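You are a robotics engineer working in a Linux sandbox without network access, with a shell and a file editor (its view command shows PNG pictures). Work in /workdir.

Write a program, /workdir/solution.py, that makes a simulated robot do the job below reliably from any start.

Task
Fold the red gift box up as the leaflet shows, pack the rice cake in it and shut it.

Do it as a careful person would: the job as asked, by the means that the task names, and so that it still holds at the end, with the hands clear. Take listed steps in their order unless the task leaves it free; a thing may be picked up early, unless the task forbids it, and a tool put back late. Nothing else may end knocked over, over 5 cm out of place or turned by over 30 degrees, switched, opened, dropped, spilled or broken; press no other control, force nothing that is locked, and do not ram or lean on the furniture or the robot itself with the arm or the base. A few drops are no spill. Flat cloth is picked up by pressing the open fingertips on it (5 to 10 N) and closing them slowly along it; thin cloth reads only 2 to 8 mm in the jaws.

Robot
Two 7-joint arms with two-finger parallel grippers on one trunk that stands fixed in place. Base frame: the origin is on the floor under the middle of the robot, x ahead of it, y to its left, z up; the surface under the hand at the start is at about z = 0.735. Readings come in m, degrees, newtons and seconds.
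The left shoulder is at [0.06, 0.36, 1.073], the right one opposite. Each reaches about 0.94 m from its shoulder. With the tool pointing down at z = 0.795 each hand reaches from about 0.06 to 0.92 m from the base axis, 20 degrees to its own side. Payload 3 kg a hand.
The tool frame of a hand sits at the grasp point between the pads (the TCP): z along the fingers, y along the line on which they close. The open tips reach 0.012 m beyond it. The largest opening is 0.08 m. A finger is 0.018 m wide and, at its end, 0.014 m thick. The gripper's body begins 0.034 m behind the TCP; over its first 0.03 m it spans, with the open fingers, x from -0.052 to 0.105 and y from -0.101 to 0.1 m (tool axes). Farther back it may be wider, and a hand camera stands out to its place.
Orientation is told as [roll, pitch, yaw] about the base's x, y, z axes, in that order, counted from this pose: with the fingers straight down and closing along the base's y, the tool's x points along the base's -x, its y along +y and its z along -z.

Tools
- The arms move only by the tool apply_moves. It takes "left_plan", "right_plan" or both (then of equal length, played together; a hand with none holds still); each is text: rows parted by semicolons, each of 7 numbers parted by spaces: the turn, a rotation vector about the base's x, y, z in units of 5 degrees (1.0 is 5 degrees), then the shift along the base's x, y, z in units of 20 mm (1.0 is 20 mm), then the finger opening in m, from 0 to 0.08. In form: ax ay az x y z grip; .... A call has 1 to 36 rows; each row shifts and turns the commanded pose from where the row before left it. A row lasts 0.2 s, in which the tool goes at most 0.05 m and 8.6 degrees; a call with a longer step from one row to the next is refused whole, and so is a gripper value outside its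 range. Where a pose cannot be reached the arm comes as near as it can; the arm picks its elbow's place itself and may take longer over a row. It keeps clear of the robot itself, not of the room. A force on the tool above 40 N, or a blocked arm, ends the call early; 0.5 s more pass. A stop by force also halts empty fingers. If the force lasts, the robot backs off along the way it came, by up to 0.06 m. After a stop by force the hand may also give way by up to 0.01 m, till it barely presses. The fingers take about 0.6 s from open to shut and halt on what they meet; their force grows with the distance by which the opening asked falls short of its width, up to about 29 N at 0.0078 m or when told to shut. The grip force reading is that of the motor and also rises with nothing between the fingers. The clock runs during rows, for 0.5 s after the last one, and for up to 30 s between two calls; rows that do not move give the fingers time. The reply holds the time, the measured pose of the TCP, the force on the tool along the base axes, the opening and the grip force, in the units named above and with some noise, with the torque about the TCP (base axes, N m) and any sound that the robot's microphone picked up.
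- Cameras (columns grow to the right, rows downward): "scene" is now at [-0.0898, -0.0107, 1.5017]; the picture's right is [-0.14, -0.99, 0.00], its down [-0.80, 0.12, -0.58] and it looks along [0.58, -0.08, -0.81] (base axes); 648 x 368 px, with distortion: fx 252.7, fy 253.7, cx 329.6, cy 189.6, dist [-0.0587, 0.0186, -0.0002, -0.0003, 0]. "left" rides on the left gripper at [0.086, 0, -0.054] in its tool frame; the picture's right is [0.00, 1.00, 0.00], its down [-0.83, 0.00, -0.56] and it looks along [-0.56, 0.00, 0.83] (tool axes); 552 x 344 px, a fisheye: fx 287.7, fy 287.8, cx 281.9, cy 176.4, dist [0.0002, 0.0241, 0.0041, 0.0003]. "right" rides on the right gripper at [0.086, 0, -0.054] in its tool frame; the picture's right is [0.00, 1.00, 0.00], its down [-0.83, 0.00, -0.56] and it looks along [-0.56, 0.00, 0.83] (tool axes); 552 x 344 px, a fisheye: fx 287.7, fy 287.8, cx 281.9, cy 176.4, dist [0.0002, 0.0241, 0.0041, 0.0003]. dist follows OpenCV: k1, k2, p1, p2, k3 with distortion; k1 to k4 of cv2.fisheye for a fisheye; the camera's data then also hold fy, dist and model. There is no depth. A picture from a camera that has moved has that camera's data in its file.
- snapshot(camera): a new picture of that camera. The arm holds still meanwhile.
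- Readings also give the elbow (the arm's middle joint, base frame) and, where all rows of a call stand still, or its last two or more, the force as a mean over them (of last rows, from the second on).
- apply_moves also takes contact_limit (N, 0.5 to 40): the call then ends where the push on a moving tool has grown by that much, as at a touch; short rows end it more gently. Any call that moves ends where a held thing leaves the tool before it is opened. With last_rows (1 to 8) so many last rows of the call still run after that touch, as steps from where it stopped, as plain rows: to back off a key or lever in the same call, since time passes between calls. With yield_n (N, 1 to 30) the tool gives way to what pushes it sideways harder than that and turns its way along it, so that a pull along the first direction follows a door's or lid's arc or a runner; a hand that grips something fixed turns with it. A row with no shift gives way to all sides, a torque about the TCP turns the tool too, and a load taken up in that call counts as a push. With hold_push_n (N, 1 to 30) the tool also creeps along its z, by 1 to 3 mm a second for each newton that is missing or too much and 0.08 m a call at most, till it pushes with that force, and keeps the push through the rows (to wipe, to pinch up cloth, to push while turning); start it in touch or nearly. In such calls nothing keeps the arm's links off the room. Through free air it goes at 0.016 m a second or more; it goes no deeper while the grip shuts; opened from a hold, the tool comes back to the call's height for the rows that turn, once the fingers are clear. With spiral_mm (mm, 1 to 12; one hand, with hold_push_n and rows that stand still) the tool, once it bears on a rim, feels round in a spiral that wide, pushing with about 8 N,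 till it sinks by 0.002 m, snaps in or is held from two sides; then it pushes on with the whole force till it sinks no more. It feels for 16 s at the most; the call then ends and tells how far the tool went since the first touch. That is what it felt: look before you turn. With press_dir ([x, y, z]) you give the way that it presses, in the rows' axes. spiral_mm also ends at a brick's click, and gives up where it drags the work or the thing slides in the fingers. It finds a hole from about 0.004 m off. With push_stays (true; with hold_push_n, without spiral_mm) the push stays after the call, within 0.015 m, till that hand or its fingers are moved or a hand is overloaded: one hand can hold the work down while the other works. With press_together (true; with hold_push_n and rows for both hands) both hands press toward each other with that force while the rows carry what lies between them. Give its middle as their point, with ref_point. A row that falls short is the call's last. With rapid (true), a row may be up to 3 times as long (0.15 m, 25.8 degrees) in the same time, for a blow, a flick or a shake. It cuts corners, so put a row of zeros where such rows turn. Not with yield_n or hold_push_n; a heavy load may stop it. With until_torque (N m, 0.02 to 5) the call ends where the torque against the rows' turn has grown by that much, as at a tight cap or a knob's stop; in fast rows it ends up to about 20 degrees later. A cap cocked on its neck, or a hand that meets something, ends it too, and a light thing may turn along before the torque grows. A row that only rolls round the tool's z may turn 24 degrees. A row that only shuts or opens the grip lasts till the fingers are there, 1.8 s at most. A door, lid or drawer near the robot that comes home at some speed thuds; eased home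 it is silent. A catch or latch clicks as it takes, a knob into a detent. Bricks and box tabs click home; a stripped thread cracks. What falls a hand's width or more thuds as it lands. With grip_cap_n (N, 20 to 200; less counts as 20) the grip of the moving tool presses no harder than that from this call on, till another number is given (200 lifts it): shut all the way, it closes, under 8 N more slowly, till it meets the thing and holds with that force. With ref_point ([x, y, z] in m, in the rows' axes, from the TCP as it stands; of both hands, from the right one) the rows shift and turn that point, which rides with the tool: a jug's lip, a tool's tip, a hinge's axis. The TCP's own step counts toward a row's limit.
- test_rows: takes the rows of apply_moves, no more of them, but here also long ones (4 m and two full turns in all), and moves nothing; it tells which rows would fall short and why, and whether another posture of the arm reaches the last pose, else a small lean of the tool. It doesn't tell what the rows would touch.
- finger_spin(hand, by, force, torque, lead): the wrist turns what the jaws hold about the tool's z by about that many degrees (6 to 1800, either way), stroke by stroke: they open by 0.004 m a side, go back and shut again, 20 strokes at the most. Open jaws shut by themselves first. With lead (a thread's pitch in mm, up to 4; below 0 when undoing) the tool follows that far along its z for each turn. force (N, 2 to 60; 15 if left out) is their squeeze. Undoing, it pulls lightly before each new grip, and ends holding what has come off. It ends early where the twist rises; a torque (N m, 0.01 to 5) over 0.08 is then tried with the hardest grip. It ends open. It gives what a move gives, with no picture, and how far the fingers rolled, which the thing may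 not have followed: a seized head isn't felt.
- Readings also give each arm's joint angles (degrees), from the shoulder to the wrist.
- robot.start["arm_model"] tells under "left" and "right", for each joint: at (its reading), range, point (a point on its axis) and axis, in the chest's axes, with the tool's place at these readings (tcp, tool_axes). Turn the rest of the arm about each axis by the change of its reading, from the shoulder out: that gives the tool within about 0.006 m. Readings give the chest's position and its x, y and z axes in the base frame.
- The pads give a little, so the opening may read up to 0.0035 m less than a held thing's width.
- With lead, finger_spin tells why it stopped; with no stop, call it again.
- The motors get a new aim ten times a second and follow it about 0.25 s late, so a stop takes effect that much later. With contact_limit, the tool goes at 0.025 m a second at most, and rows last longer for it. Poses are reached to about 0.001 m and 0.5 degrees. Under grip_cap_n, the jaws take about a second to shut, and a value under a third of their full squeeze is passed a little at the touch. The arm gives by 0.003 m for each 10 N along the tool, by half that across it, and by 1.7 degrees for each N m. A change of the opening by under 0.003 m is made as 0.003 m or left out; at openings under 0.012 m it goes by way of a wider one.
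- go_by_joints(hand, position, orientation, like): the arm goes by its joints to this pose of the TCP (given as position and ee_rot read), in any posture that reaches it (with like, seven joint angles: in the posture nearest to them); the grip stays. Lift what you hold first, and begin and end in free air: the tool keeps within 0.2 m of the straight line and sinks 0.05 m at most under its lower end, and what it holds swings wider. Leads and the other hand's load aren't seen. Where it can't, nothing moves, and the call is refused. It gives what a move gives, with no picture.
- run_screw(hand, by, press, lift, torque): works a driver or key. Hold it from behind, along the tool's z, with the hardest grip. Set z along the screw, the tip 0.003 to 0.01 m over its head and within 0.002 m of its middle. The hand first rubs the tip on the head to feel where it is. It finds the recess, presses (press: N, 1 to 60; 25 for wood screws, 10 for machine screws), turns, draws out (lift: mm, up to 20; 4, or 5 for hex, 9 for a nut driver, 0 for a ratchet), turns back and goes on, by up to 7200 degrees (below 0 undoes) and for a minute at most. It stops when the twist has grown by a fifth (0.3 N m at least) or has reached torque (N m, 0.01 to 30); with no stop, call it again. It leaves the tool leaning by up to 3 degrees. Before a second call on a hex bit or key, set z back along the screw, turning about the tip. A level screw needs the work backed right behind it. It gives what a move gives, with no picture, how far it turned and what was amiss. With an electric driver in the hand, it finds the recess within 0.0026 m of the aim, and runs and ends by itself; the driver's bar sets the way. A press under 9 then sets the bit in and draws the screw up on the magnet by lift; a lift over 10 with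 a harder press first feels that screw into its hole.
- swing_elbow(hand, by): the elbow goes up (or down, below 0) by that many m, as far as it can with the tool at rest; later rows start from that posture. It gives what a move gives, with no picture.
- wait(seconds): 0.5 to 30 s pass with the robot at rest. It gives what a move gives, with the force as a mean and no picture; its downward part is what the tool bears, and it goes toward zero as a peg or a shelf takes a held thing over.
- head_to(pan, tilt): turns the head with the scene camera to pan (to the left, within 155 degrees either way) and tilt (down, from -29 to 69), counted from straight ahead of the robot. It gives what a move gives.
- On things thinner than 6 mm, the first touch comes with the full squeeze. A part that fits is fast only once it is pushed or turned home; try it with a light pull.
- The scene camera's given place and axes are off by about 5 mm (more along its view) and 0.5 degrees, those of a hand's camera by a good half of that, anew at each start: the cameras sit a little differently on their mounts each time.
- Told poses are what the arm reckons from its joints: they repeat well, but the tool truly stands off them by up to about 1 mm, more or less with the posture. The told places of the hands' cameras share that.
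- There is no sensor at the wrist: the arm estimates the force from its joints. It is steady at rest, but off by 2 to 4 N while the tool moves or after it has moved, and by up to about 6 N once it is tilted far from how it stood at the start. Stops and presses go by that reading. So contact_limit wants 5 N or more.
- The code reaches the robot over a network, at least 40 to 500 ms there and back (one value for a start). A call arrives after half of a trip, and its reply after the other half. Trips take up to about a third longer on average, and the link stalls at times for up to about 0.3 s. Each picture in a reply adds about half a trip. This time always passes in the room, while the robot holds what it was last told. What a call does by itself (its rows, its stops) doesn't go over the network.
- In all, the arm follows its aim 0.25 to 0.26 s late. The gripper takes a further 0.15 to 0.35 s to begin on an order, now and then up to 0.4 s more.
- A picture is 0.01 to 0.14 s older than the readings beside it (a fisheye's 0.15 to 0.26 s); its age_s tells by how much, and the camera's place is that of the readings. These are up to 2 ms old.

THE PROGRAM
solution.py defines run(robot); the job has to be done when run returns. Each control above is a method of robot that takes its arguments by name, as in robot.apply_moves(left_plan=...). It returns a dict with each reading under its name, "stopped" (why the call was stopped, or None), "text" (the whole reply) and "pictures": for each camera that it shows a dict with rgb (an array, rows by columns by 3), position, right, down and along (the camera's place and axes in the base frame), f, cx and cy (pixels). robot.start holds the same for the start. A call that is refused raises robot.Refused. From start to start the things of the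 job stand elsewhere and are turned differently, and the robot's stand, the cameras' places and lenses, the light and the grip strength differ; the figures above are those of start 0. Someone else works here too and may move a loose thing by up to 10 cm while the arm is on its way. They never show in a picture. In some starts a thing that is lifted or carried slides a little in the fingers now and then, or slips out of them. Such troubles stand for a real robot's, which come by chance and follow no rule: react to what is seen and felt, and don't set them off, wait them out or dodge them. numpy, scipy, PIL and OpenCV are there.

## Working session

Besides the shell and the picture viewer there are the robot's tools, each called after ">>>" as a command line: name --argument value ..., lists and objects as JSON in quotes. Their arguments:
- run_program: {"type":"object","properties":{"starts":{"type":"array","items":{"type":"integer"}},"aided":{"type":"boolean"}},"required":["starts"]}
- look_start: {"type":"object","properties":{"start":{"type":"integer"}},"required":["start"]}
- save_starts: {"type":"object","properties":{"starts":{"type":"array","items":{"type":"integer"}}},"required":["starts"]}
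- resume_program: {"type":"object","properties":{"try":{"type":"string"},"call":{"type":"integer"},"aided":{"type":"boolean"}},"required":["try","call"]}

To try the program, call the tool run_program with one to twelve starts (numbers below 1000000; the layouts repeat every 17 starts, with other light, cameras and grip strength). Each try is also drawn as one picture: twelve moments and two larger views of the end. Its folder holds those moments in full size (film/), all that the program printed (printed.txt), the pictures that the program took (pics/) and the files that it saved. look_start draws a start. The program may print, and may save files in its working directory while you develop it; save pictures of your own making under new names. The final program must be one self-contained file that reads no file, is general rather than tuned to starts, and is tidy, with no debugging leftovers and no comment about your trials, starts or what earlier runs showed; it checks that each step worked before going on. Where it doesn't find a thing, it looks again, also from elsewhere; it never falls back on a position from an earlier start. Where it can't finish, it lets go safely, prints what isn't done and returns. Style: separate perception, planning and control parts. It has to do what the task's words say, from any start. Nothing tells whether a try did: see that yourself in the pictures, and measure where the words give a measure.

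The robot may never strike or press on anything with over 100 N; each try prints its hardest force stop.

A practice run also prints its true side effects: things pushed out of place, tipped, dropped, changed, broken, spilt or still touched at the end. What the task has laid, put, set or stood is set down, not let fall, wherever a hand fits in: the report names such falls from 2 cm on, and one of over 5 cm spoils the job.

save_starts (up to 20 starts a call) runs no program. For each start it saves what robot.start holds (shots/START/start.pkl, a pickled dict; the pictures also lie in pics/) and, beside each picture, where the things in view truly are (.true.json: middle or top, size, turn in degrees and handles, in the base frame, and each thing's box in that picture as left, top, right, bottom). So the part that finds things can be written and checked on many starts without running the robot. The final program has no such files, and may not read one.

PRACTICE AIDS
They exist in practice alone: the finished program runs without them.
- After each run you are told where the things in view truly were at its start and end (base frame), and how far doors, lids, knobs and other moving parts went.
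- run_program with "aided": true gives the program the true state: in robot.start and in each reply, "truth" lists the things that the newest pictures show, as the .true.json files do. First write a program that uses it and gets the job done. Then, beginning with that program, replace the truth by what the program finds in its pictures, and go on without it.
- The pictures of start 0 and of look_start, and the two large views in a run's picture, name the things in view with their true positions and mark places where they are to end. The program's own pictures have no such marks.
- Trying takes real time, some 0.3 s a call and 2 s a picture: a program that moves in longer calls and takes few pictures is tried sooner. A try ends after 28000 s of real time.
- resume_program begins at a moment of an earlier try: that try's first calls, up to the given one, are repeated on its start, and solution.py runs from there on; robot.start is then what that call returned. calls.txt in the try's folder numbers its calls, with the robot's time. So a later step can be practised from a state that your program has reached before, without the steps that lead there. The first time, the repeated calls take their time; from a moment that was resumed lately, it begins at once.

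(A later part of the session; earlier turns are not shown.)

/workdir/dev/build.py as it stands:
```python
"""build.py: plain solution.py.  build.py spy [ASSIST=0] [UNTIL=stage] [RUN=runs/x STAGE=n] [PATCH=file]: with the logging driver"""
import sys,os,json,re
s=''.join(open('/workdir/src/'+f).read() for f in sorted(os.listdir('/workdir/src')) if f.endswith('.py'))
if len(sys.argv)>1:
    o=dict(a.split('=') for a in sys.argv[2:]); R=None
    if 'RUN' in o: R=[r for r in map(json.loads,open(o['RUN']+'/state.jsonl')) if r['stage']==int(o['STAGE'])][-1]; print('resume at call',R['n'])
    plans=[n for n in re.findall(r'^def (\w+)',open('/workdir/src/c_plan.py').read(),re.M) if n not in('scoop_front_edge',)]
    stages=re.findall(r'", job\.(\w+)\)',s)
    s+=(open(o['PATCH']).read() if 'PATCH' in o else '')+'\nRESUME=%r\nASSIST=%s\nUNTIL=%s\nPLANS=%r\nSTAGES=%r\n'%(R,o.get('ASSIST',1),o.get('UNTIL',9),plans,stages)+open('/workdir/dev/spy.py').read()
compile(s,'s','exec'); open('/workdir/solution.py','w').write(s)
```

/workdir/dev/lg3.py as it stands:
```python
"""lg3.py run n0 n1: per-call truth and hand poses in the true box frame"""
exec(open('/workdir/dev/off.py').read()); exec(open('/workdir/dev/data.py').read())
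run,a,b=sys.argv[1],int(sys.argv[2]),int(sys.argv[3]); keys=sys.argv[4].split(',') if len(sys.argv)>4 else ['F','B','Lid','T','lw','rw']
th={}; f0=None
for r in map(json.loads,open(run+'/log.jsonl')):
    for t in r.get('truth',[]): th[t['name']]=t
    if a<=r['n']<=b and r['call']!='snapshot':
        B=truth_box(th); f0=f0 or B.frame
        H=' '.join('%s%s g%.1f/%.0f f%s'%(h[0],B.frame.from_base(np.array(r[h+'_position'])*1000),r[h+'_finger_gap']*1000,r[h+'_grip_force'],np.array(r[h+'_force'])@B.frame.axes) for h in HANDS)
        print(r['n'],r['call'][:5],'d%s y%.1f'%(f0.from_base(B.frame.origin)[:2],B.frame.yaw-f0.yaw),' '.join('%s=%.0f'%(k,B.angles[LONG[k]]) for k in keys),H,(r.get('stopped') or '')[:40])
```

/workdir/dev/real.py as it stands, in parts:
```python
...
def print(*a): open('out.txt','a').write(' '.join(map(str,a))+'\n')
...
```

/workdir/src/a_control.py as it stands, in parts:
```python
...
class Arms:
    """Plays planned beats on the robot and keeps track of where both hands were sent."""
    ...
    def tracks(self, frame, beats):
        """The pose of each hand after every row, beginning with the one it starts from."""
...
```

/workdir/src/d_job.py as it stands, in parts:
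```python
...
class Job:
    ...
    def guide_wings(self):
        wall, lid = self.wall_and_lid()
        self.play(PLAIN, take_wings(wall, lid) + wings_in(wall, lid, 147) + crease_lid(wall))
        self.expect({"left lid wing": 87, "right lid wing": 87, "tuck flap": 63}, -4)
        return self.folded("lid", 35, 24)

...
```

```bash
cd /workdir; python3 dev/lg3.py runs/094_start633 220 256 Lid,lw,rw| cut -c1-170; python3 - <<'EOF'
import json
for r in map(json.loads,open('/workdir/runs/092_start633/log.jsonl')):
    if r['n'] in(219,220,221): print(r['n'],r['time_s'],r['call'],len(r['args'].get('left_plan','').split(';')), r['left_joint angles'] if 'left_joint angles' in r else '', r.get('right_joint angles'))
EOF
```

```text
220 apply d[0. 0.] y0.0 Lid=41 lw=113 rw=112 l[ 11.  78. 100.] g34.8/1 f[ 1. -2.  0.] r[  8. -78. 100.] g35.0/0 f[-1. -4.  2.] 
221 apply d[0. 0.] y0.0 Lid=48 lw=114 rw=112 l[ 8. 77. 95.] g34.8/1 f[ 1. -2.  5.] r[  5. -78.  95.] g35.2/2 f[-1. -1.  2.] 
222 apply d[-1. -0.] y0.0 Lid=54 lw=115 rw=114 l[ 7. 77. 90.] g34.8/1 f[1. 0. 1.] r[  3. -78.  90.] g35.2/0 f[-2. -2.  3.] 
223 apply d[-1. -0.] y0.0 Lid=55 lw=99 rw=100 l[ 7. 83. 89.] g34.8/1 f[ 2. -3. -1.] r[  3. -83.  90.] g35.2/1 f[0. 0. 3.] 
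224 apply d[-1. -1.] y-1.0 Lid=54 lw=88 rw=88 l[ 5. 90. 90.] g34.6/0 f[-0. -2.  0.] r[  5. -88.  89.] g35.2/1 f[-0. -0.  3.] 
225 apply d[-2. -4.] y-1.0 Lid=54 lw=88 rw=88 l[  6. 100.  89.] g34.6/0 f[ 1. -2. -1.] r[  5. -91.  90.] g34.8/0 f[-2.  0.  2.] 
226 apply d[-2. -4.] y-1.0 Lid=58 lw=88 rw=88 l[  5. 103.  86.] g34.8/1 f[ 2. -4.  3.] r[  4. -94.  87.] g35.2/1 f[-1.  1.  3.] 
227 apply d[-2. -4.] y-1.0 Lid=65 lw=88 rw=88 l[  2. 106.  82.] g34.8/1 f[ 2. -3.  2.] r[  1. -97.  82.] g35.2/2 f[-1.  2.  6.] 
228 apply d[-2. -4.] y-1.0 Lid=74 lw=89 rw=89 l[ -0. 108.  77.] g34.6/0 f[-1. -3. -0.] r[ -0. -98.  78.] g35.6/2 f[1. 3. 9.] 
229 apply d[-2. -5.] y-1.0 Lid=83 lw=89 rw=89 l[ -2. 109.  71.] g34.8/1 f[ 0. -3.  2.] r[ -2. -98.  73.] g35.6/3 f[1. 2. 9.] 
230 apply d[-2. -5.] y-1.0 Lid=71 lw=88 rw=88 l[  1. 108.  80.] g34.6/0 f[ 1. -2. -3.] r[  1. -98.  80.] g35.2/1 f[-1. -1.  3.] 
231 apply d[-2. -5.] y-1.0 Lid=55 lw=88 rw=88 l[  6. 109.  89.] g34.6/0 f[ 2. -3. -1.] r[  5. -98.  88.] g34.8/1 f[-2.  0.  2.] 
232 apply d[-3. -5.] y-1.0 Lid=43 lw=88 rw=88 l[ 12. 108.  97.] g34.6/0 f[ 2. -1. -1.] r[ 12. -98.  96.] g34.8/0 f[-2. -2.  1.] 
233 apply d[-3. -5.] y-1.0 Lid=42 lw=88 rw=88 l[ 20. 108. 104.] g34.6/0 f[ 2. -2. -1.] r[ 20. -98. 103.] g34.8/0 f[-2. -0.  1.] 
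234 apply d[-3. -5.] y-1.0 Lid=42 lw=88 rw=88 l[ 28. 108. 110.] g34.6/0 f[ 2. -3. -1.] r[ 27. -98. 109.] g34.8/0 f[-1. -2.  1.] 
235 apply d[-3. -5.] y-1.0 Lid=42 lw=88 rw=88 l[ 34. 123. 132.] g34.6/0 f[-0. -2. -0.] r[  34. -113.  132.] g34.8/0 f[-2. -1.  1.] 
236 apply d[-3. -5.] y-1.0 Lid=42 lw=88 rw=88 l[ 40. 137. 155.] g34.6/0 f[-1. -2.  1.] r[  39. -127.  154.] g34.8/0 f[-2. -1.  1.] Traceback (most recent call last):
  File "<stdin>", line 3, in <module>
KeyError: 'time_s'
```

```bash
cd /workdir; python3 - <<'EOF'
import json,numpy as np
np.set_printoptions(precision=1,suppress=True,linewidth=200)
A={}
for run in ('092_start633','094_start633'):
    for r in map(json.loads,open('/workdir/runs/%s/log.jsonl'%run)):
        if r['n'] in(216,220) and r['call']=='apply_moves':
            print(run,r['n'],r['time_s'],np.array(r['left_position'])*1000,np.array(r['right_position'])*1000,r['left_joint angles'],r['right_joint angles'])
            A[run]=r
            print([ (t['name'],t['centre'],t['yaw']) for t in r['truth'] if t['name'] in('red gift box','rice cake')])
print(A['092_start633']['args']==A['094_start633']['args'])
print(A['092_start633']['text'][:1500])
EOF
grep -E "^(216|219|220|221) " runs/092_start633/calls.txt runs/094_start633/calls.txt
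```

```text
092_start633 216 476.1 [484.2  32.5 932.4] [ 434.4 -454.7  932.2] [-52.3, 82.0, 89.2, 131.4, -76.2, 60.1, 0.2] [-125.4, 54.3, 95.8, 151.5, -38.6, 52.7, -57.3]
[('red gift box', [0.459, -0.212, 0.745], -95.0), ('rice cake', [0.467, -0.212, 0.769], 85.0)]
092_start633 220 487.3 [ 469.7 -135.8  844.8] [ 456.1 -292.   844.1] [-17.0, 70.2, 67.1, 109.5, -47.1, 38.2, 99.1] [-75.7, 29.2, 70.2, 149.3, 5.1, 34.3, 35.2]
[('red gift box', [0.452, -0.208, 0.745], -95.0), ('rice cake', [0.461, -0.209, 0.769], 85.0)]
094_start633 220 486.2 [ 470.  -135.3  843.9] [ 456.7 -290.4  844.2] [-17.2, 70.4, 67.0, 109.7, -47.1, 37.8, 98.6] [-75.5, 29.5, 70.2, 149.2, 5.3, 34.4, 35.4]
[('red gift box', [0.454, -0.212, 0.745], -94.0), ('rice cake', [0.461, -0.212, 0.769], 86.0)]
False
time_s: 487.3
left_position: [0.4697, -0.1358, 0.8448]
left_ee_rot: [-16.4, 29.5, 29.3]
left_force: [3.7, -1.4, 4.1]
left_ft_torque: [0.45, 0.19, -0.16]
left_finger_gap: 0.0348
left_grip_force: 0.0
left_joint angles: [-17.0, 70.2, 67.1, 109.5, -47.1, 38.2, 99.1]
left_elbow: [0.377, 0.3779, 1.15]
right_position: [0.4561, -0.292, 0.8441]
right_ee_rot: [16.6, 29.2, -40.0]
right_force: [-0.9, -2.8, 2.3]
right_ft_torque: [0.02, -0.03, 0.23]
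right_finger_gap: 0.0348
right_grip_force: 0.3
right_joint angles: [-75.7, 29.2, 70.2, 149.3, 5.1, 34.3, 35.2]
right_elbow: [0.1791, -0.514, 1.335]
left joints allow a turn about the tool's z of: [320.0, -80.0]
right joints allow a turn about the tool's z of: [100.0, -290.0]
chest position: [-0.0003, -0.0002, 1.073]
chest axes: [[1.0, -0.0001, 0.0001], [0.0001, 1.0, 0.0001], [-0.0001, -0.0001, 1.0]]
head pan, tilt: [3.5, 55.8]
runs/092_start633/calls.txt:216 476.1 s apply_moves
runs/092_start633/calls.txt:219 477.6 s snapshot
runs/092_start633/calls.txt:220 487.3 s apply_moves
runs/092_start633/calls.txt:221 491.4 s apply_moves
runs/094_start633/calls.txt:216 476.1 s apply_moves
runs/094_start633/calls.txt:219 477.6 s snapshot
runs/094_start633/calls.txt:220 486.2 s apply_moves
runs/094_start633/calls.txt:221 487.3 s apply_moves
```

```bash
cd /workdir; sed -n '/^def on_lid/,/^def on_tuck/p;/^def pad(/,/^$/p;/^def tips(/,/^$/p;/^def put(/,/^$/p;/^def attitude(/,/^$/p' src/a_control.py src/c_plan.py; sed -n '/^def fold_wing/,/^def take_wings/p' src/c_plan.py
```

```text
def attitude(yaw=0.0, back=0.0, side=0.0):
    """Tool axes. At yaw 0 the jaws close along v, camera in front; the wrist leans to +u by back, to +v by side."""
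    return turn("y", back) @ turn("x", -side) @ turn("z", yaw) @ FINGERS_DOWN

def put(spot, point, axes, gap):
    """The pose that brings a spot of the tool to a point."""
    return Pose(np.asarray(point, float) - axes @ np.asarray(spot, float), axes, gap)

def pad(finger, point, axes, gap):
    """The end of the pad of the finger on the tool's +y (1) or -y (-1) side is at the point."""
    return put((0, finger * gap / 2, TIP), point, axes, gap)

def tips(point, axes, gap):
    """The fingertips stand on the point, with their lowest corner at its height."""
    corners = np.array([(x, y, z) for x, z in ((-9, 8.5), (-5.5, TIP), (5.5, TIP), (9, 8.5))
                        for y in (-gap / 2 - 13, gap / 2 + 13)])
    pose = put((0, 0, TIP), point, axes, gap)
    return shifted(pose, z=point[2] - (corners @ axes[2] + pose.point[2]).min())

def on_lid(wall, lid, along, depth, v):
    """A point along the lid from its hinge and at a depth in front of its inner face; lid counts from +u."""
    c, s = cos_sin(lid)
    return about(BACK, WALL, wall, v) + (along * c - depth * s, 0, along * s + depth * c)


PARKED = tips((0, -240, 170), attitude(70, side=-25), 40)


def park(now, higher=0):
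    return [beat(right=[at_height(now["right"], max(now["right"].point[2], 150)), shifted(PARKED, z=higher)])]


def push_lid_back(now, wall):
    def pusher(lid, depth=0):
        return put((-9, 0, TIP), on_lid(wall, lid, 116, depth, -60), attitude(), 0)
    arc = [pusher(lid) for lid in steps(wall, -12)]
    start = pusher(wall, 24)
    return [fly(right=[at_height(now["right"], 230), at_height(start, 230)]),
            beat(BRISK, right=start),
            beat(BRISK, right=arc),
            beat(),
            beat(BRISK, right=[pusher(lid) for lid in steps(0, 60)] + [pusher(60, 30)]),
            beat(right=[shifted(pusher(60, 30), v=-130), PARKED])]


def set_lid(now, wall, lid, stages):
    """The left hand, which holds the lid, takes the back wall and the lid through the stages, each a pair of angles."""
    def moved(to_wall, to_lid):
        pose = swung(now["left"], on_lid(wall, lid, 0, 0, 0), "y", lid - to_lid)
        return shifted(pose, *(on_lid(to_wall, lid, 0, 0, 0) - on_lid(wall, lid, 0, 0, 0)))
    stages = np.array([(wall, lid), *stages])
    return [beat(FOLD, left=[moved(*angles) for angles in np.linspace(a, b, 6)[1:]])
            for a, b in zip(stages, stages[1:])]


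# The cake is too soft for the grip of the jaws. Loose jaws steer it, and two hands carry it by its ends.

LOOSE_GAP, SLACK = 48, 16  # the cake turns that far between jaws that are that far open


def lies_ready(board, cake):
    """Whether the cake lies flat on the table and about along the lane, where both hands have room and reach it."""
    along, across = np.abs(cos_sin(cake.yaw - board.yaw))
    v = board.from_base(cake.centre)[1]
    return along > 0.9 and v - 60 * across > BOARD_HALF[1] + 16 and (v < CAKE_LANE + 35 or cake.centre[1] < 280)


def steering(board, cake):
    """A frame under the cake with u along it, and the least turn to the board's edge that the left wrist can make."""
    starts, ends = (yaw % 180 - np.array([0, 180, 360]) for yaw in (cake.yaw, board.yaw))
    ways = [(start, end - start) for start in starts for end in ends if -200 < start < 25 and -190 < end <= 10]
    yaw, swing = min(ways, key=lambda way: abs(way[1]))
    return Frame((*cake.centre[:2], GROUND.origin[2]), yaw), swing


def loose_jaws(z, gap, yaw=0, place=(0, 0)):
    return tips((*place, z), attitude(yaw), gap)


def over_cake(now, z):
    return [fly(left=[at_height(now["left"], max(now["left"].point[2], z + TIP)), loose_jaws(z, 72)])]


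def astride_cake():
    return [beat(SLOW + 1, left=loose_jaws(5, 72))]


def steer_cake(swing, place):
    """The jaws turn the cake, then shove it sideways to the place."""
    past = swing + np.clip(3 * swing, -SLACK, SLACK)
    return [beat(left=loose_jaws(5, LOOSE_GAP)), beat(rows=2),
            beat(rows=int(abs(past) / 5) + 1, left=loose_jaws(5, LOOSE_GAP, past)),
            beat(left=loose_jaws(5, LOOSE_GAP, swing)),
            beat(7, left=loose_jaws(5, LOOSE_GAP, swing, place)), beat(rows=2),
            beat(left=loose_jaws(5, 64, swing, place)),
            beat(BRISK, left=loose_jaws(150, 64, swing, place))]


Hold = namedtuple("Hold", "u v z yaw lean")  # the underside of a cake that lies along v at yaw 0; the wrists' lean
HOLD_HEIGHT, HOLD_SPAN, CLEAR_SPAN = 27, 61, 90
FINGER_BACK = (0, -54, TIP)
OVER_BOX, IN_BOX = Hold(-10, 0, 75, 0, 18), Hold(4, 0, 4.5, 0, 18)
OVER_LID = 205


def hold_of(frame, cake):
    """For a cake on the table; the right hand takes its near end."""
    return Hold(*frame.from_base(cake.centre)[:2], -BOARD, (cake.yaw - frame.yaw + 70) % 180 - 160, 0)


def held_cake(frame, hold):
    return Cake(frame.to_base((hold.u, hold.v, hold.z + CAKE_SIZE[2] / 2)), frame.yaw + hold.yaw + 90, 0)


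def cake_ends(hold, span=HOLD_SPAN, rise=0):
    """The back of each hand's inner finger stands at that span from the cake's middle."""
    axes = turn("z", hold.yaw) @ turn("y", -hold.lean)
    middle = np.array([hold.u, hold.v, hold.z + HOLD_HEIGHT + rise])
    return {hand: put(FINGER_BACK, middle + side * span * axes[:, 1], axes @ attitude(twist), 80)
            for hand, side, twist in (("left", 1, 0), ("right", -1, 180))}


def hold_now(now):
    """The hold that the hands are in, or None."""
    left, right = (now[hand].point + now[hand].axes @ FINGER_BACK for hand in HANDS)
    if abs(np.linalg.norm(left - right) / 2 - HOLD_SPAN) > 4 or min(now[hand].gap for hand in HANDS) < 80:
        return None
    return Hold(*(left + right) / 2 - (0, 0, HOLD_HEIGHT), np.degrees(np.arctan2(*(left - right)[1::-1])) - 90,
                np.degrees(np.arccos(min(-now["left"].axes[2, 2], 1))))


def over_cake_ends(now, hold):
    """The right hand crosses over the box once the left one has made room."""
    ends = cake_ends(hold, CLEAR_SPAN, 60)
    crossing = [at_height(pose, OVER_LID) for pose in (now["right"], shifted(ends["right"], v=-40))]
    return [fly(left=ends["left"]), fly(right=[*crossing, ends["right"]])]


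def beside_cake_ends(hold):
    return [beat(SLOW + 1, **cake_ends(hold, CLEAR_SPAN))]


def take_cake_ends(hold):
    return [beat(SLOW, **cake_ends(hold)), beat(rows=2)]


def carry_cake(step, *holds):
    """Row by row, so that the hands keep their distance."""
    beats = []
    for start, end in zip(holds, holds[1:]):
        change = np.subtract(end, start)
        rows = int(max(np.linalg.norm(change[:3]) / step, np.abs(change[3:]).max() / 5)) + 1
        beats += [beat(**cake_ends(Hold(*between))) for between in np.linspace(start, end, rows + 1)[1:]]
    return beats


def bring_cake(hold):
    """The cake is kept low while it is turned beside the box; the wrists lean toward the robot, off the lid."""
    lifted = hold._replace(z=max(hold.z, 14))
    beside = Hold(OVER_BOX.u, min(hold.v, 345), lifted.z, 0, hold.lean)
    return carry_cake(FOLD, hold, lifted) + carry_cake(BRISK, lifted, beside, OVER_BOX._replace(v=beside.v), OVER_BOX)


def release_cake(hold):
    return [beat(SLOW, **cake_ends(hold, 72)), beat(FOLD, **cake_ends(hold, 72, 40)),
            beat(BRISK, **cake_ends(hold, CLEAR_SPAN, 110))]


def lay_cake():
    return carry_cake(FOLD, OVER_BOX, IN_BOX._replace(z=45), IN_BOX) + release_cake(IN_BOX)


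def slide_cake(start, end):
    return carry_cake(FOLD, start, start._replace(z=start.z + 4), end._replace(z=end.z + 4), end) + release_cake(end)


def return_cake(hold, end):
    return carry_cake(BRISK, hold, hold._replace(v=end.v), end._replace(z=hold.z), end)


def clear_off(now):
    """Both hands rise from the cake's ends, and the right one goes back to its own side."""
    return [beat(left=at_height(now["left"], OVER_LID), right=at_height(shifted(now["right"], v=-40), OVER_LID)),
            beat(right=Pose(np.array([0, -170, OVER_LID]), attitude(90), 76))]


def fold_wing(now, wall, lid):
    """The rear finger, reaching in from the side, sweeps the right wing round."""
    def pusher(depth, v):
        return put((-7, -30, TIP), on_lid(wall, lid, 54, depth, v), attitude(90, back=90 - lid, side=-52), 60)
    start = pusher(-25, -124)
    arc = [pusher(*spot) for spot in ((-3, -124), (18, -118), (32, -105), (38, -88), (35, -72), (30, -58))]
    clear = drawn_back(now["right"], 60)
    return [fly(right=[clear, tips((clear.point[0], -170, 170), attitude(45, side=-25), 60), drawn_back(start, 50)]),
            beat(BRISK, right=start),
            beat(FOLD, right=arc),
            beat(),
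            beat(BRISK, right=[arc[4], arc[3], pusher(36, -125)]),
            beat(right=drawn_back(pusher(36, -125), 50))]


def on_tuck(wall, lid, fold, radius, v):
def fold_wing(now, wall, lid):
    """The rear finger, reaching in from the side, sweeps the right wing round."""
    def pusher(depth, v):
        return put((-7, -30, TIP), on_lid(wall, lid, 54, depth, v), attitude(90, back=90 - lid, side=-52), 60)
    start = pusher(-25, -124)
    arc = [pusher(*spot) for spot in ((-3, -124), (18, -118), (32, -105), (38, -88), (35, -72), (30, -58))]
    clear = drawn_back(now["right"], 60)
    return [fly(right=[clear, tips((clear.point[0], -170, 170), attitude(45, side=-25), 60), drawn_back(start, 50)]),
            beat(BRISK, right=start),
            beat(FOLD, right=arc),
            beat(),
            beat(BRISK, right=[arc[4], arc[3], pusher(36, -125)]),
            beat(right=drawn_back(pusher(36, -125), 50))]


def on_tuck(wall, lid, fold, radius, v):
    """A point on the outside of the tuck flap."""
    c, s = cos_sin(fold)
    return on_lid(wall, lid, LID + radius * c + CARD / 2 * s, radius * s - CARD / 2 * c, v)


def fold_tuck(wall, lid):
    """The front finger sweeps the tuck flap over; the other one stays behind the lid."""
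    def pusher(fold):
        behind = np.interp(lid + fold, (150, 190), (13, 0))
        return put((0, -38 - behind, TIP), on_tuck(wall, lid, fold, 38, 30), attitude(-90), 76)
    arc = [pusher(fold) for fold in steps(0, 130, 15)]
    start = shifted(arc[0], u=14)
    return [fly(left=[shifted(start, v=150, z=50), shifted(start, z=50)]),
            beat(BRISK, left=start),
            beat(FOLD, left=arc),
            beat(),
            beat(BRISK, left=[pusher(100), pusher(70), shifted(pusher(70), z=25)])]


def take_side_wall(now):
    grip = Pose(np.array([-25, 95, 54.0]), attitude(back=-32), 28)
    return [fly(left=[shifted(now["left"], u=-40, v=110), drawn_back(grip, 110), drawn_back(grip, 50)]),
            beat(BRISK, left=grip),
            beat(left=grip._replace(gap=0))]


def wing_jaws(wall, lid, outward=0.0):
    """Astride the lid's right edge: the outer fingertip presses the wing in, the inner one lies on the lid."""
    axes = turn("y", 0.45 * (90 - lid)) @ turn("z", -45) @ attitude(back=45)
    return pad(-1, on_lid(wall, lid, 58, 22, -84 - outward), axes, 35)


def take_wings(wall, lid):
```

```bash
cd /workdir; python3 dev/lg3.py runs/092_start631 224 234 Lid,lw,rw| cut -c1-170; cat dev/job.py; sed -n 1,140p dev/model.py
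```

```text
224 apply d[0. 0.] y0.0 Lid=29 lw=126 rw=91 l[ 18.  70. 105.] g35.1/2 f[-1.  4.  3.] r[ 21. -86. 105.] g34.9/0 f[ 2. -0.  2.] 
225 apply d[-24.   8.] y-2.0 Lid=4 lw=75 rw=71 l[ 62. 120. 154.] g34.9/0 f[-0.  1.  1.] r[  76. -147.  155.] g34.9/0 f[ 2. -0.  1.] 
229 swing d[-24.   8.] y-2.0 Lid=4 lw=75 rw=71 l[ 62. 120. 154.] g34.9/0 f[-0.  1.  1.] r[  76. -147.  155.] g34.9/0 f[2. 1. 1.] 
230 apply d[-56.   2.] y-10.0 Lid=8 lw=75 rw=71 l[ 72. 144. 155.] g34.9/0 f[-2.  2.  1.] r[  79. -121.  155.] g34.9/0 f[2. 1. 0.] 
234 apply d[-59.   5.] y-10.0 Lid=33 lw=87 rw=87 l[ 38. 130. 153.] g34.9/0 f[-2.  2.  2.] r[  37. -135.  153.] g34.9/0 f[ 2. -0.  1.] 
"""offline: whole job on my physics model with truth-stubbed eyes.  job.py [-v] start ..."""
exec(open('/workdir/dev/off.py').read())
NOISE=float(os.environ.get('NOISE',0)); VERB='-v' in sys.argv
def tbox():
    r=M.reply(None); A={t['name'][13:]:t['now'] for t in r['truth'] if 'now' in t}; return Box(truth_frame(r),A)
def noisy(b,loose):
    return Box(b.frame.moved(*M.rng.normal(0,NOISE,2),yaw=M.rng.normal(0,NOISE*.35)),{c:a+M.rng.normal(0,NOISE*(1 if c in('back wall','lid') else 2))*(c in loose or 8<abs(a)<80) for c,a in b.angles.items()})
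Eyes.views=lambda s:[M.wait(0.1)]
Eyes.calibrate=lambda s,b,v:b
def find_blank(v): return tbox()
def locate_box(g,v,changed,*a):
    b=tbox(); e=g.frame.from_base(b.frame.origin)[:2]
    if VERB: print('      look: off',e,'%.0f'%(b.frame.yaw-g.frame.yaw),' '.join('%s=%.0f(%.0f)'%(SH['red gift box '+c],b.angles[c],g.angles[c]) for c in CREASES if abs(b.angles[c]-g.angles[c])>4))
    return noisy(b,changed)
def find_board(v,f): return f.moved(185)
def find_cake(v,*a):
    c=[t for t in M.reply(None)['truth'] if t['name']=='rice cake'][0]; return Cake(np.array(c['centre'])*1000+M.rng.normal(0,NOISE,3),c['yaw'],0)
def cake_is_at(v,c):
    e=find_cake(v).centre-c.centre; VERB and print('      held',e); return np.linalg.norm(e)<20
follow_cake=find_cake
def lid_is_down(b,v): return tbox().angles["lid"]>66
def cake_is_inside(b,v): p=b.frame.from_base(find_cake(v).centre); return abs(p[0])<30 and abs(p[1])<30 and p[2]<30
NAMES=[]
import inspect
src=open('/workdir/src/c_plan.py').read()
def named(n,f):
    def w(*a,**k):
        r=f(*a,**k)
        if isinstance(r,list) and r and isinstance(r[0],Beat): NAMES.append(n)
        return r
    return w
for n in re.findall(r'^def (\w+)',src,re.M): globals()[n]=named(n,globals()[n])
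play0=Arms.play
def play(s,f,beats,later=(),**k):
    name='+'.join(NAMES)+('~' if f.side<0 else ''); NAMES.clear(); ACC.clear(); b0=tbox(); err=''
    try: play0(s,f,beats,later,**k)
    except Trouble as e: err=' TROUBLE '+str(e); raise
    finally:
        b=tbox(); fl=' '.join('%s=%.0f'%kv for kv in sorted(ACC.items()) if kv[0][0]=='!' or re.search('cake|leaf|table|core',kv[0]) and kv[1]>0.5 and 'floor' not in kv[0] and not('cake' in name and 'tip' in kv[0] and kv[1]<14))
        if fl or err: FLAGS.append(name+':'+fl+err)
        if VERB: print('%s t=%.0f d%s y%.1f | %s | %s%s'%(name,s.reply['time_s'],b0.frame.from_base(b.frame.origin)[:2],b.frame.yaw-b0.frame.yaw,' '.join('%s=%.0f'%(SH['red gift box '+c],a) for c,a in b.angles.items() if abs(a-b0.angles[c])>1.5),' '.join('%s=%.0f'%kv for kv in sorted(ACC.items()) if kv[0][0] in '!H' or kv[1]>6 and re.search('[LR](tip|sha|bod|bla|cam|sta|l7)|cake',kv[0])),err))
Arms.play=play
def make(start,**kw):
    global M,ACC,FLAGS
    M=Model(start,**kw); ACC={}; FLAGS=[]
    def wrap(am):
        def w(**k):
            r=am(**k)
            for k,v in M.log.items(): ACC[k]=(min if k[0]=='!' and 'reach' not in k else max)(ACC.get(k,v),v)
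            return r
        return w
    M.apply_moves=wrap(M.apply_moves); M.go_by_joints=wrap(M.go_by_joints); M.swing_elbow=wrap(M.swing_elbow); return M
if __name__=='__main__':
  for s in [a for a in sys.argv[1:] if a[0]!='-']:
    run(make(int(s),seed=int(s)+int(os.environ.get('SEED',0)))); b=tbox()
    print('==',s,'t=%.0f'%M.d.time,b.frame.origin[:2],' '.join('%s=%.0f'%(SH['red gift box '+c],a) for c,a in b.angles.items() if c in('lid','tuck flap','back wall','front wall')),FLAGS,flush=True)
"""Rough offline model (own measurements) of the blank and two floating hands, with the robot's call interface."""
import numpy as np, mujoco, pickle, json, cv2, copy
from scipy.spatial.transform import Rotation as Rot
from scipy.spatial import ConvexHull
import sys; sys.path.insert(0,'/workdir/dev')
from kin import Arm
R0=np.diag([-1.,1,-1])
def V(a): return ' '.join('%.6f'%v for v in np.ravel(a))
def prism(poly,z0,z1): return [(x,y,z) for x,y in poly for z in (z0,z1)]
def rectp(u0,u1,v0,v1): return [(u0,v0),(u1,v0),(u1,v1),(u0,v1)]
def panels():
    P={'floor':(None,None,None,rectp(-46.5,46.5,-98.3,98.3),0)}
    P['F']=('floor',(-46.5,0),(0,1),rectp(-105,-46.5,-95,95),190)
    P['B']=('floor',(46.5,0),(0,-1),rectp(46.5,105.3,-95,95),190)
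    P['Lid']=('B',(105.3,0),(0,-1),rectp(105.3,195.1,-87,87),174)
    t=[(195.1,82),(225,82),(234,80),(241,75),(245.5,67),(247,59)]
    P['T']=('Lid',(195.1,0),(0,-1),t+[(u,-v) for u,v in t],164)
    for n,s in (('l',1),('r',-1)):
        ear=[(49.5,95),(49.5,132),(52.5,135),(86.5,135),(102.8,111),(102.8,95)]
        P[n+'fe']=('F',(-76,95*s),(s,0),[(-u,v*s) for u,v in ear],55)
        P[n+'be']=('B',(76,95*s),(s,0),[(u,v*s) for u,v in ear],55)
        P[n+'w']=('Lid',(150,87*s),(s,0),[(u,v*s) for u,v in [(108,87),(110,99),(116,110),(125,120),(136,128),(148,134),(170,134),(187,87)]],79)
        P[n+'o']=('floor',(0,98.3*s),(s,0),[(u,v*s) for u,v in [(-46,98.3),(46,98.3),(47.3,157.4),(-47.3,157.4)]],93)
        P[n+'t']=(n+'o',(0,157.4*s),(s,0),rectp(-45.5,45.5,157.4*s,164.2*s),86)
        P[n+'i']=(n+'t',(0,164.2*s),(s,0),[(u,v*s) for u,v in [(-43,164.2),(43,164.2),(40.5,221.5),(-40.5,221.5)]],86)
    return P
LONG={'F':'front wall','B':'back wall','Lid':'lid','T':'tuck flap'}
for n,w in (('l','left'),('r','right')):
    LONG.update({n+'fe':w+' front ear',n+'be':w+' back ear',n+'w':w+' lid wing',n+'o':w+' outer wall',n+'t':w+' wall top',n+'i':w+' inner wall'})
def cyl(r,z0,z1,n=12): return [(r*np.cos(a),r*np.sin(a),z) for a in np.arange(n)*2*np.pi/n for z in (z0,z1)]
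def boxv(x,y,z): return [(a,b,c) for a in x for b in y for c in z]
HAND={'body':boxv((-17,17),(-97,97),(-34,))+boxv((-20,20),(-101,101),(-39,))+boxv((-21,21),(-97,97),(-95,))+cyl(32,-93,-107),
      'black':boxv((-52,-28),(-17,17),(-48,-88)),
      'cam':[(96+a*0.83-c*0.56*0,b,-60+c) for a,b,c in boxv((-12,12),(-11,11),(-13,15))],
      'stalk':boxv((25,),(-4.5,4.5),(-86,-95))+boxv((88,),(-4.5,4.5),(-60,-69)),
      'l7':cyl(44,-107,-250)}
def finger(s):
    tip=[(x,y*s,z) for x,z in [(-9,-6),(9,-6),(-9,8.5),(9,8.5),(-8,11),(8,11),(-5.5,12.2),(5.5,12.2)] for y in (1.2,14 if z<9 else 13)]
    sh=boxv((-9,9),(7*s,14*s),(-3.5,))+boxv((-10.5,10.5),(11*s,24.5*s),(-21,))+boxv((-10.5,10.5),(11*s,25.5*s),(-34,))
    return {'tip':tip,'shank':sh,'pad':boxv((-8.5,8.5),(0,6*s),(-6,11.6))}
class Refused(Exception): pass
class Model:
    Refused=Refused
    def __init__(s,start=0,mu=0.45,my=1.5,seed=0,noise=0.0,arms=True,imp="0.95 0.99",heavy=3,ref=0.005,muf=float(__import__('os').environ.get('MUF',1.0)),place=None):
        s.rng=np.random.default_rng(seed); s.noise=noise; s.use_arms=arms
        D=pickle.load(open('/workdir/shots/%d/start.pkl'%start,'rb')); th={}
        for c in ('scene','left','right'):
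            for t in json.load(open('/workdir/shots/%d/pics/000_%s.true.json'%(start,c)))['things']: th[t['name']]=t
        b=th['red gift box']; s.O=np.array([*b['centre'][:2],0.744]); s.yaw=b['yaw']+90; ck=th['rice cake']
        if place:
            rel=Rot.from_euler('z',-s.yaw,degrees=True).apply(np.array(ck['centre'])-s.O); dy=place[2]-s.yaw; s.O=np.array([place[0]/1000,place[1]/1000,0.744]); s.yaw=place[2]
            if len(place)>3: rel[:2]=np.array(place[3:5])/1000; ck['yaw']=place[5]-dy
            ck={**ck,'centre':list(s.O+Rot.from_euler('z',s.yaw,degrees=True).apply(rel)),'yaw':ck['yaw']+dy}
        s.P=P=panels(); s.mesh={}
        def mesh(n,v): s.mesh[n]=np.array(v,float)/1000; return n
        def body(n):
            par,piv,ax,poly,w=P[n]; o=np.array(piv if piv else (0,0),float); po=np.array(P[par][1] if par and P[par][1] else (0,0),float)
            mesh(n,prism(np.array(poly)-o,-1.4,1.4))
            if par: x='<body gravcomp="GC" name="%s" pos="%s 0"><joint name="%s" axis="%s 0" range="-140 140" armature="2e-6" damping="%g" frictionloss="%g"/>'%(n,V((o-po)/1000),n,V(ax),w*2e-5,w*my*1e-3*0.06)
            else: x='<body gravcomp="GC" name="floor" pos="%s" euler="0 0 %g"><freejoint/>'%(V(s.O+[0,0,0.0014]),s.yaw)
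            x+='<geom name="%s" type="mesh" mesh="%s" density="DENS" contype="1" conaffinity="7" friction="MUC 0.003 0.0001"/>'%(n,n)
            return x+''.join(body(k) for k in P if P[k][0]==n)+'</body>'
        X=body('floor'); act=''; eq=''
        for h in ('left','right'):
            c=h[0].upper()
            X+='<body name="%s" gravcomp="1"><inertial pos="0 0 0" mass="2" diaginertia=".02 .02 .02"/>'%h
            for i,a in enumerate(np.eye(3)):
                X+='<joint name="%s%d" type="slide" axis="%s" damping="130"/>'%(c,i,V(a)); act+='<position joint="%s%d" kp="3000"/>'%(c,i)
            for i,a in enumerate(np.eye(3)[::-1]):
                X+='<joint name="%s%d" axis="%s" damping="1.6"/>'%(c,i+3,V(a)); act+='<position joint="%s%d" kp="34"/>'%(c,i+3)
            X+='<body name="%stool" quat="0 0 1 0" gravcomp="1">'%c
            for k,v in HAND.items(): X+='<geom name="%s" type="mesh" mesh="%s" mass="0.001" contype="2" conaffinity="4"/>'%(c+k,mesh(c+k,v))
            for sg,nm in ((1,'+'),(-1,'-')):
                X+='<body name="%sf%s" gravcomp="1"><joint name="%sf%s" type="slide" axis="0 %d 0" range="0 0.04" damping="40" armature="0.2"/>'%(c,nm,c,nm,sg)
                for k,v in finger(sg).items(): X+='<geom name="%s" type="mesh" mesh="%s" mass="0.01" contype="2" conaffinity="4" condim="4" friction="%g 0.003 0.0001"/>'%(c+k+nm,mesh(c+k+nm,v),muf)
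                X+='</body>'
            X+='</body></body>'; act+='<position joint="%sf+" kp="15000" forcerange="-64 64"/>'%c; eq+='<joint joint1="%sf+" joint2="%sf-" solref="0.004 1" solimp="0.99 0.999 0.001"/>'%(c,c)
        st={'board':boxv((-125,495),(-275,275),(-9,0)),'table':boxv((-165,560),(-700,600),(-40,-9)),'leaf':boxv((267,271),(-210,210),(0,))+boxv((458,462),(-210,210),(265,))}
        X+='<body name="env" pos="%s" euler="0 0 %g">'%(V(s.O),s.yaw)+''.join('<geom name="%s" type="mesh" mesh="%s" contype="5" conaffinity="0" priority="1"/>'%(k,mesh(k,v)) for k,v in st.items())+'</body>'
        cake=[(x,23*k*np.cos(a),20.5*k*np.sin(a)) for x,k in ((-64.5,.8),(-60,1),(60,1),(64.5,.8)) for a in (np.arange(12)+.5)*np.pi/6]
        X+='<body name="cake" pos="%s" euler="0 0 %g"><freejoint/><geom name="cake" type="mesh" mesh="%s" mass="0.28" contype="1" conaffinity="1"/><geom name="core" type="mesh" mesh="%s" mass="0.001" contype="4" conaffinity="0"/></body>'%(V(np.array(ck['centre'])+[0,0,.002]),ck['yaw'],mesh('cake',cake),mesh('core',boxv((-64,64),(-18.5,18.5),(-9,9))+boxv((-64,64),(-8,8),(-19,19))))
        xml='<mujoco><option timestep="0.002" integrator="implicitfast" cone="elliptic" impratio="10"/><default><geom friction="%g 0.003 0.0001" solref="0.004 1" solimp="%s 0.001"/><joint solreflimit="0.004 1" solreffriction="0.004 1" solimpfriction="0.99 0.999 0.001"/></default><asset>%s</asset><worldbody>%s</worldbody><equality>%s</equality><actuator>%s</actuator></mujoco>'%(mu,imp,''.join('<mesh name="%s" vertex="%s"/>'%(k,V(v)) for k,v in s.mesh.items()),X,eq,act)
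        xml=xml.replace('MUC',__import__('os').environ.get('MUC','0.6')).replace('GC',str(1-1/heavy)).replace('DENS',str(165*heavy)).replace('0.0001" solref="0.004 1"','0.0001" solref="%g 1"'%ref)
        import re
        for k,v in s.mesh.items():
            if k in('floor','F','B','Lid','lo','ro','lt','rt','board','table') or 'pad' in k:
                xml=xml.replace('type="mesh" mesh="%s"'%k,'type="box" pos="%s" size="%s"'%(V((v.max(0)+v.min(0))/2),V(np.ptp(v,axis=0)/2)))
        s.m=m=mujoco.MjModel.from_xml_string(xml); s.d=d=mujoco.MjData(m)
        s.names=[k for k in P if k!='floor']; s.jid=np.array([m.joint(k).id for k in s.names]); s.qa=m.jnt_qposadr[s.jid]
        s.My=np.array([P[k][4] for k in s.names])*my*1e-3; s.mx=np.zeros(len(s.names)); s.mn=s.mx.copy(); s.creep=s.mx.copy(); s.latched=set()
        s.cmd={}; s.gap={}; s.arm={}; s.q={}; s.off={}; s.aim={}
        for i,h in enumerate(('left','right')):
            s.cmd[h]=(np.array(D[h+'_position']),Rot.from_euler('xyz',D[h+'_ee_rot'],degrees=True).as_matrix()); s.gap[h]=0.08; s.off[h]=np.zeros(3)
            c=s.coords(h,*s.cmd[h],np.zeros(6)); a=m.jnt_qposadr[m.joint(h[0].upper()+'0').id]; d.qpos[a:a+6]=c; d.qpos[a+6:a+8]=0.04
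            d.ctrl[7*i:7*i+7]=[*c,0.04]; s.arm[h]=Arm(h); s.q[h]=np.radians(D[h+'_joint angles'])
        s.gn=[m.geom(i).name for i in range(m.ngeom)]; s.log={}; s.frames=[]; s.heard=[]; s.notes=[]
        s.tris={k:(v,ConvexHull(v).simplices) for k,v in s.mesh.items()}
        s.advance(0.5); s.start=s.reply(None); s.start['arm_model']=D['arm_model']; s.start['chest position']=D['chest position']; s.start['chest axes']=D['chest axes']
    def coords(s,h,p,R,prev):
        e=Rot.from_matrix(R).as_euler('ZYX'); e[0]+=np.round((prev[3]-e[0])/2/np.pi)*2*np.pi
        return np.r_[p+s.off[h],e]
    def creases(s,dt):
        th=np.degrees(s.d.qpos[s.qa]); s.mx=np.maximum(s.mx,np.abs(th)); r=s.creep
        r=np.where(th>11,np.maximum(r,np.minimum(0.55*(th-11),71)),r); r=np.where(th<-11,np.minimum(r,0.55*(th+11)),r)
        r=np.where(r>0,np.minimum(r,th+21),np.maximum(r,np.minimum(th-21,0))); s.creep=r; rest=r.copy()
        d0=np.maximum(11,0.5*(0.45*s.mx+6)); dl=np.abs(th-r)+1e-3
        k=s.My*np.tanh(dl/d0)/np.radians(dl)
        for n in 'lr':
            ix=[s.names.index(n+c) for c in 'oti']
            if n not in s.latched and abs(th[ix[0]]-90)<10 and th[ix[1]]+th[ix[2]]>177: s.latched.add(n); s.heard.append('click')
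            if n in s.latched: rest[ix]=90; k[ix]=3
        for w in 'FB':
            j=s.m.joint(w); s.m.dof_frictionloss[j.dofadr[0]]=(0.017+0.02*len(s.latched)); a=th[s.names.index(w)]
            if s.latched and a>70: rest[s.names.index(w)]=87; k[s.names.index(w)]=1.5*len(s.latched)
            lock=any(th[s.names.index(n+'o')]>85 and th[s.names.index(n+'t')]>70 for n in 'lr')
            s.m.jnt_range[j.id,0]=np.radians(78 if lock and a>75.5 else -140)
        s.m.qpos_spring[s.qa]=np.radians(rest); s.m.jnt_stiffness[s.jid]=k
    def force(s,h):
        i=0 if h=='left' else 7; a=s.m.jnt_qposadr[s.m.joint(h[0].upper()+'0').id]; v=s.m.jnt_dofadr[s.m.joint(h[0].upper()+'0').id]
        return s.d.qfrc_constraint[v:v+3].copy()
    def advance(s,t,path=None,limit=None):
        d=s.d; f6=np.zeros(6); n=int(round(t/0.02)); f0={h:s.force(h) for h in s.cmd}
        for j in range(n):
            if path:
                for i,h in enumerate(('left','right')):
                    if h in path:
                        a,b,g=path[h]; d.ctrl[7*i:7*i+6]=a+(b-a)*(j+1)/n; s.gap[h]=g
            for i,h in enumerate(('left','right')):
                g=s.gap[h]/2 if s.gap[h]>0 else -0.005; d.ctrl[7*i+6]+=np.clip(g-d.ctrl[7*i+6],-0.0013,0.0013)
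            s.creases(0.02); mujoco.mj_step(s.m,d,10)
            tot={}
            for k in range(d.ncon):
                a,b=sorted((s.gn[d.contact.geom1[k]].replace('pad','tip'),s.gn[d.contact.geom2[k]].replace('pad','tip')))
                if 'board' in (a,b) and (a in s.P or b in s.P or 'cake' in (a,b)) or (a,b)==('cake','table'): continue
                mujoco.mj_contactForce(s.m,d,k,f6); tot[a+'/'+b]=tot.get(a+'/'+b,0)+f6[0]
            for k,v in tot.items(): s.log[k]=max(s.log.get(k,0),v)
            for h in s.cmd:
                f=s.force(h)
                if path and np.linalg.norm(f)>40 and np.linalg.norm(f0[h])<=40: return 'force on the tool passed its limit (%s hand)'%h
                if path and limit and h in path and np.linalg.norm(f-f0[h])>limit: return 'contact (%s hand)'%h
```

```bash
cd /workdir; cat > dev/p_slow.py <<'EOF'

send0 = Arms.send
def send(s, tracks, options):
    global CALL_ROWS
    CALL_ROWS = 36
    k = len(tracks['left']) - 1 - 34
    send0(s, {h: t[:k + 1] for h, t in tracks.items()}, options)
    CALL_ROWS = 3
    send0(s, {h: t[k:] for h, t in tracks.items()}, options)
Arms.send = send
Job.shut_lid = lambda s: s.guide_wings()
EOF
python3 dev/build.py spy ASSIST=0 RUN=runs/092_start631 STAGE=8 PATCH=dev/p_slow.py; sed -n '/^220 /,/^238 /p' runs/092_start631/out.txt | cut -c1-150
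```

```text
resume at call 223
220 leave_side~ t=466 d[ 1. -0.] y-0 t0 |  cake[ -88. -143.   25.] y86 t83 | l[-1.  0.  0.] g40.5/0 r[ 1. -0.  1.] g39.8/0 
    look 223 0.9s guess[-1.  0.  0.] got[-0.  0.  0.]  
225 take_wings+wings_in+crease_lid t=481 d[-35.  17.] y-3 t0 | Lid=4 cake[-122. -123.   25.] y84 t83 | l[-0.  1.  1.] g34.9/0 r[ 2. -0.  1.] g34.9/0 
    look 228 1.3s guess[ 32. -16.   3.] got[ 9. -3. -6.] Lid+17 rw+16 
Trying to guide the wings into the box: it has not worked yet.
230 take_wings+wings_in+crease_lid t=493 d[-41.  -9.] y-2 t0 | Lid=8 cake[-158. -127.   25.] y76 t94 | l[-2.  2.  1.] g34.9/0 r[2. 1. 0.] g34.9/0 HOP
    look 233 1.6s guess[37. 10.  2.] got[ 0.  0. -0.] Lid+6 rw+16 
Trying to guide the wings into the box: it has not worked yet.
234 take_wings+wings_in+crease_lid t=506 d[-3.  2.] y0 t0 | Lid=33 lw=87 rw=87 cake[-160. -124.   25.] y77 t94 | l[-2.  2.  2.] g34.9/0 r[ 2. -0.  1.]
    look 237 1.2s guess[-1. -2. -0.] got[-1.  1. -0.]  
238 hold_wall_top~ t=515 d[5. 1.] y3 t0 | Lid=41 cake[-156. -123.   25.] y79 t94 | l[-2.  2.  1.] g34.9/0 r[-1. -3. 26.] g39.9/1 
```

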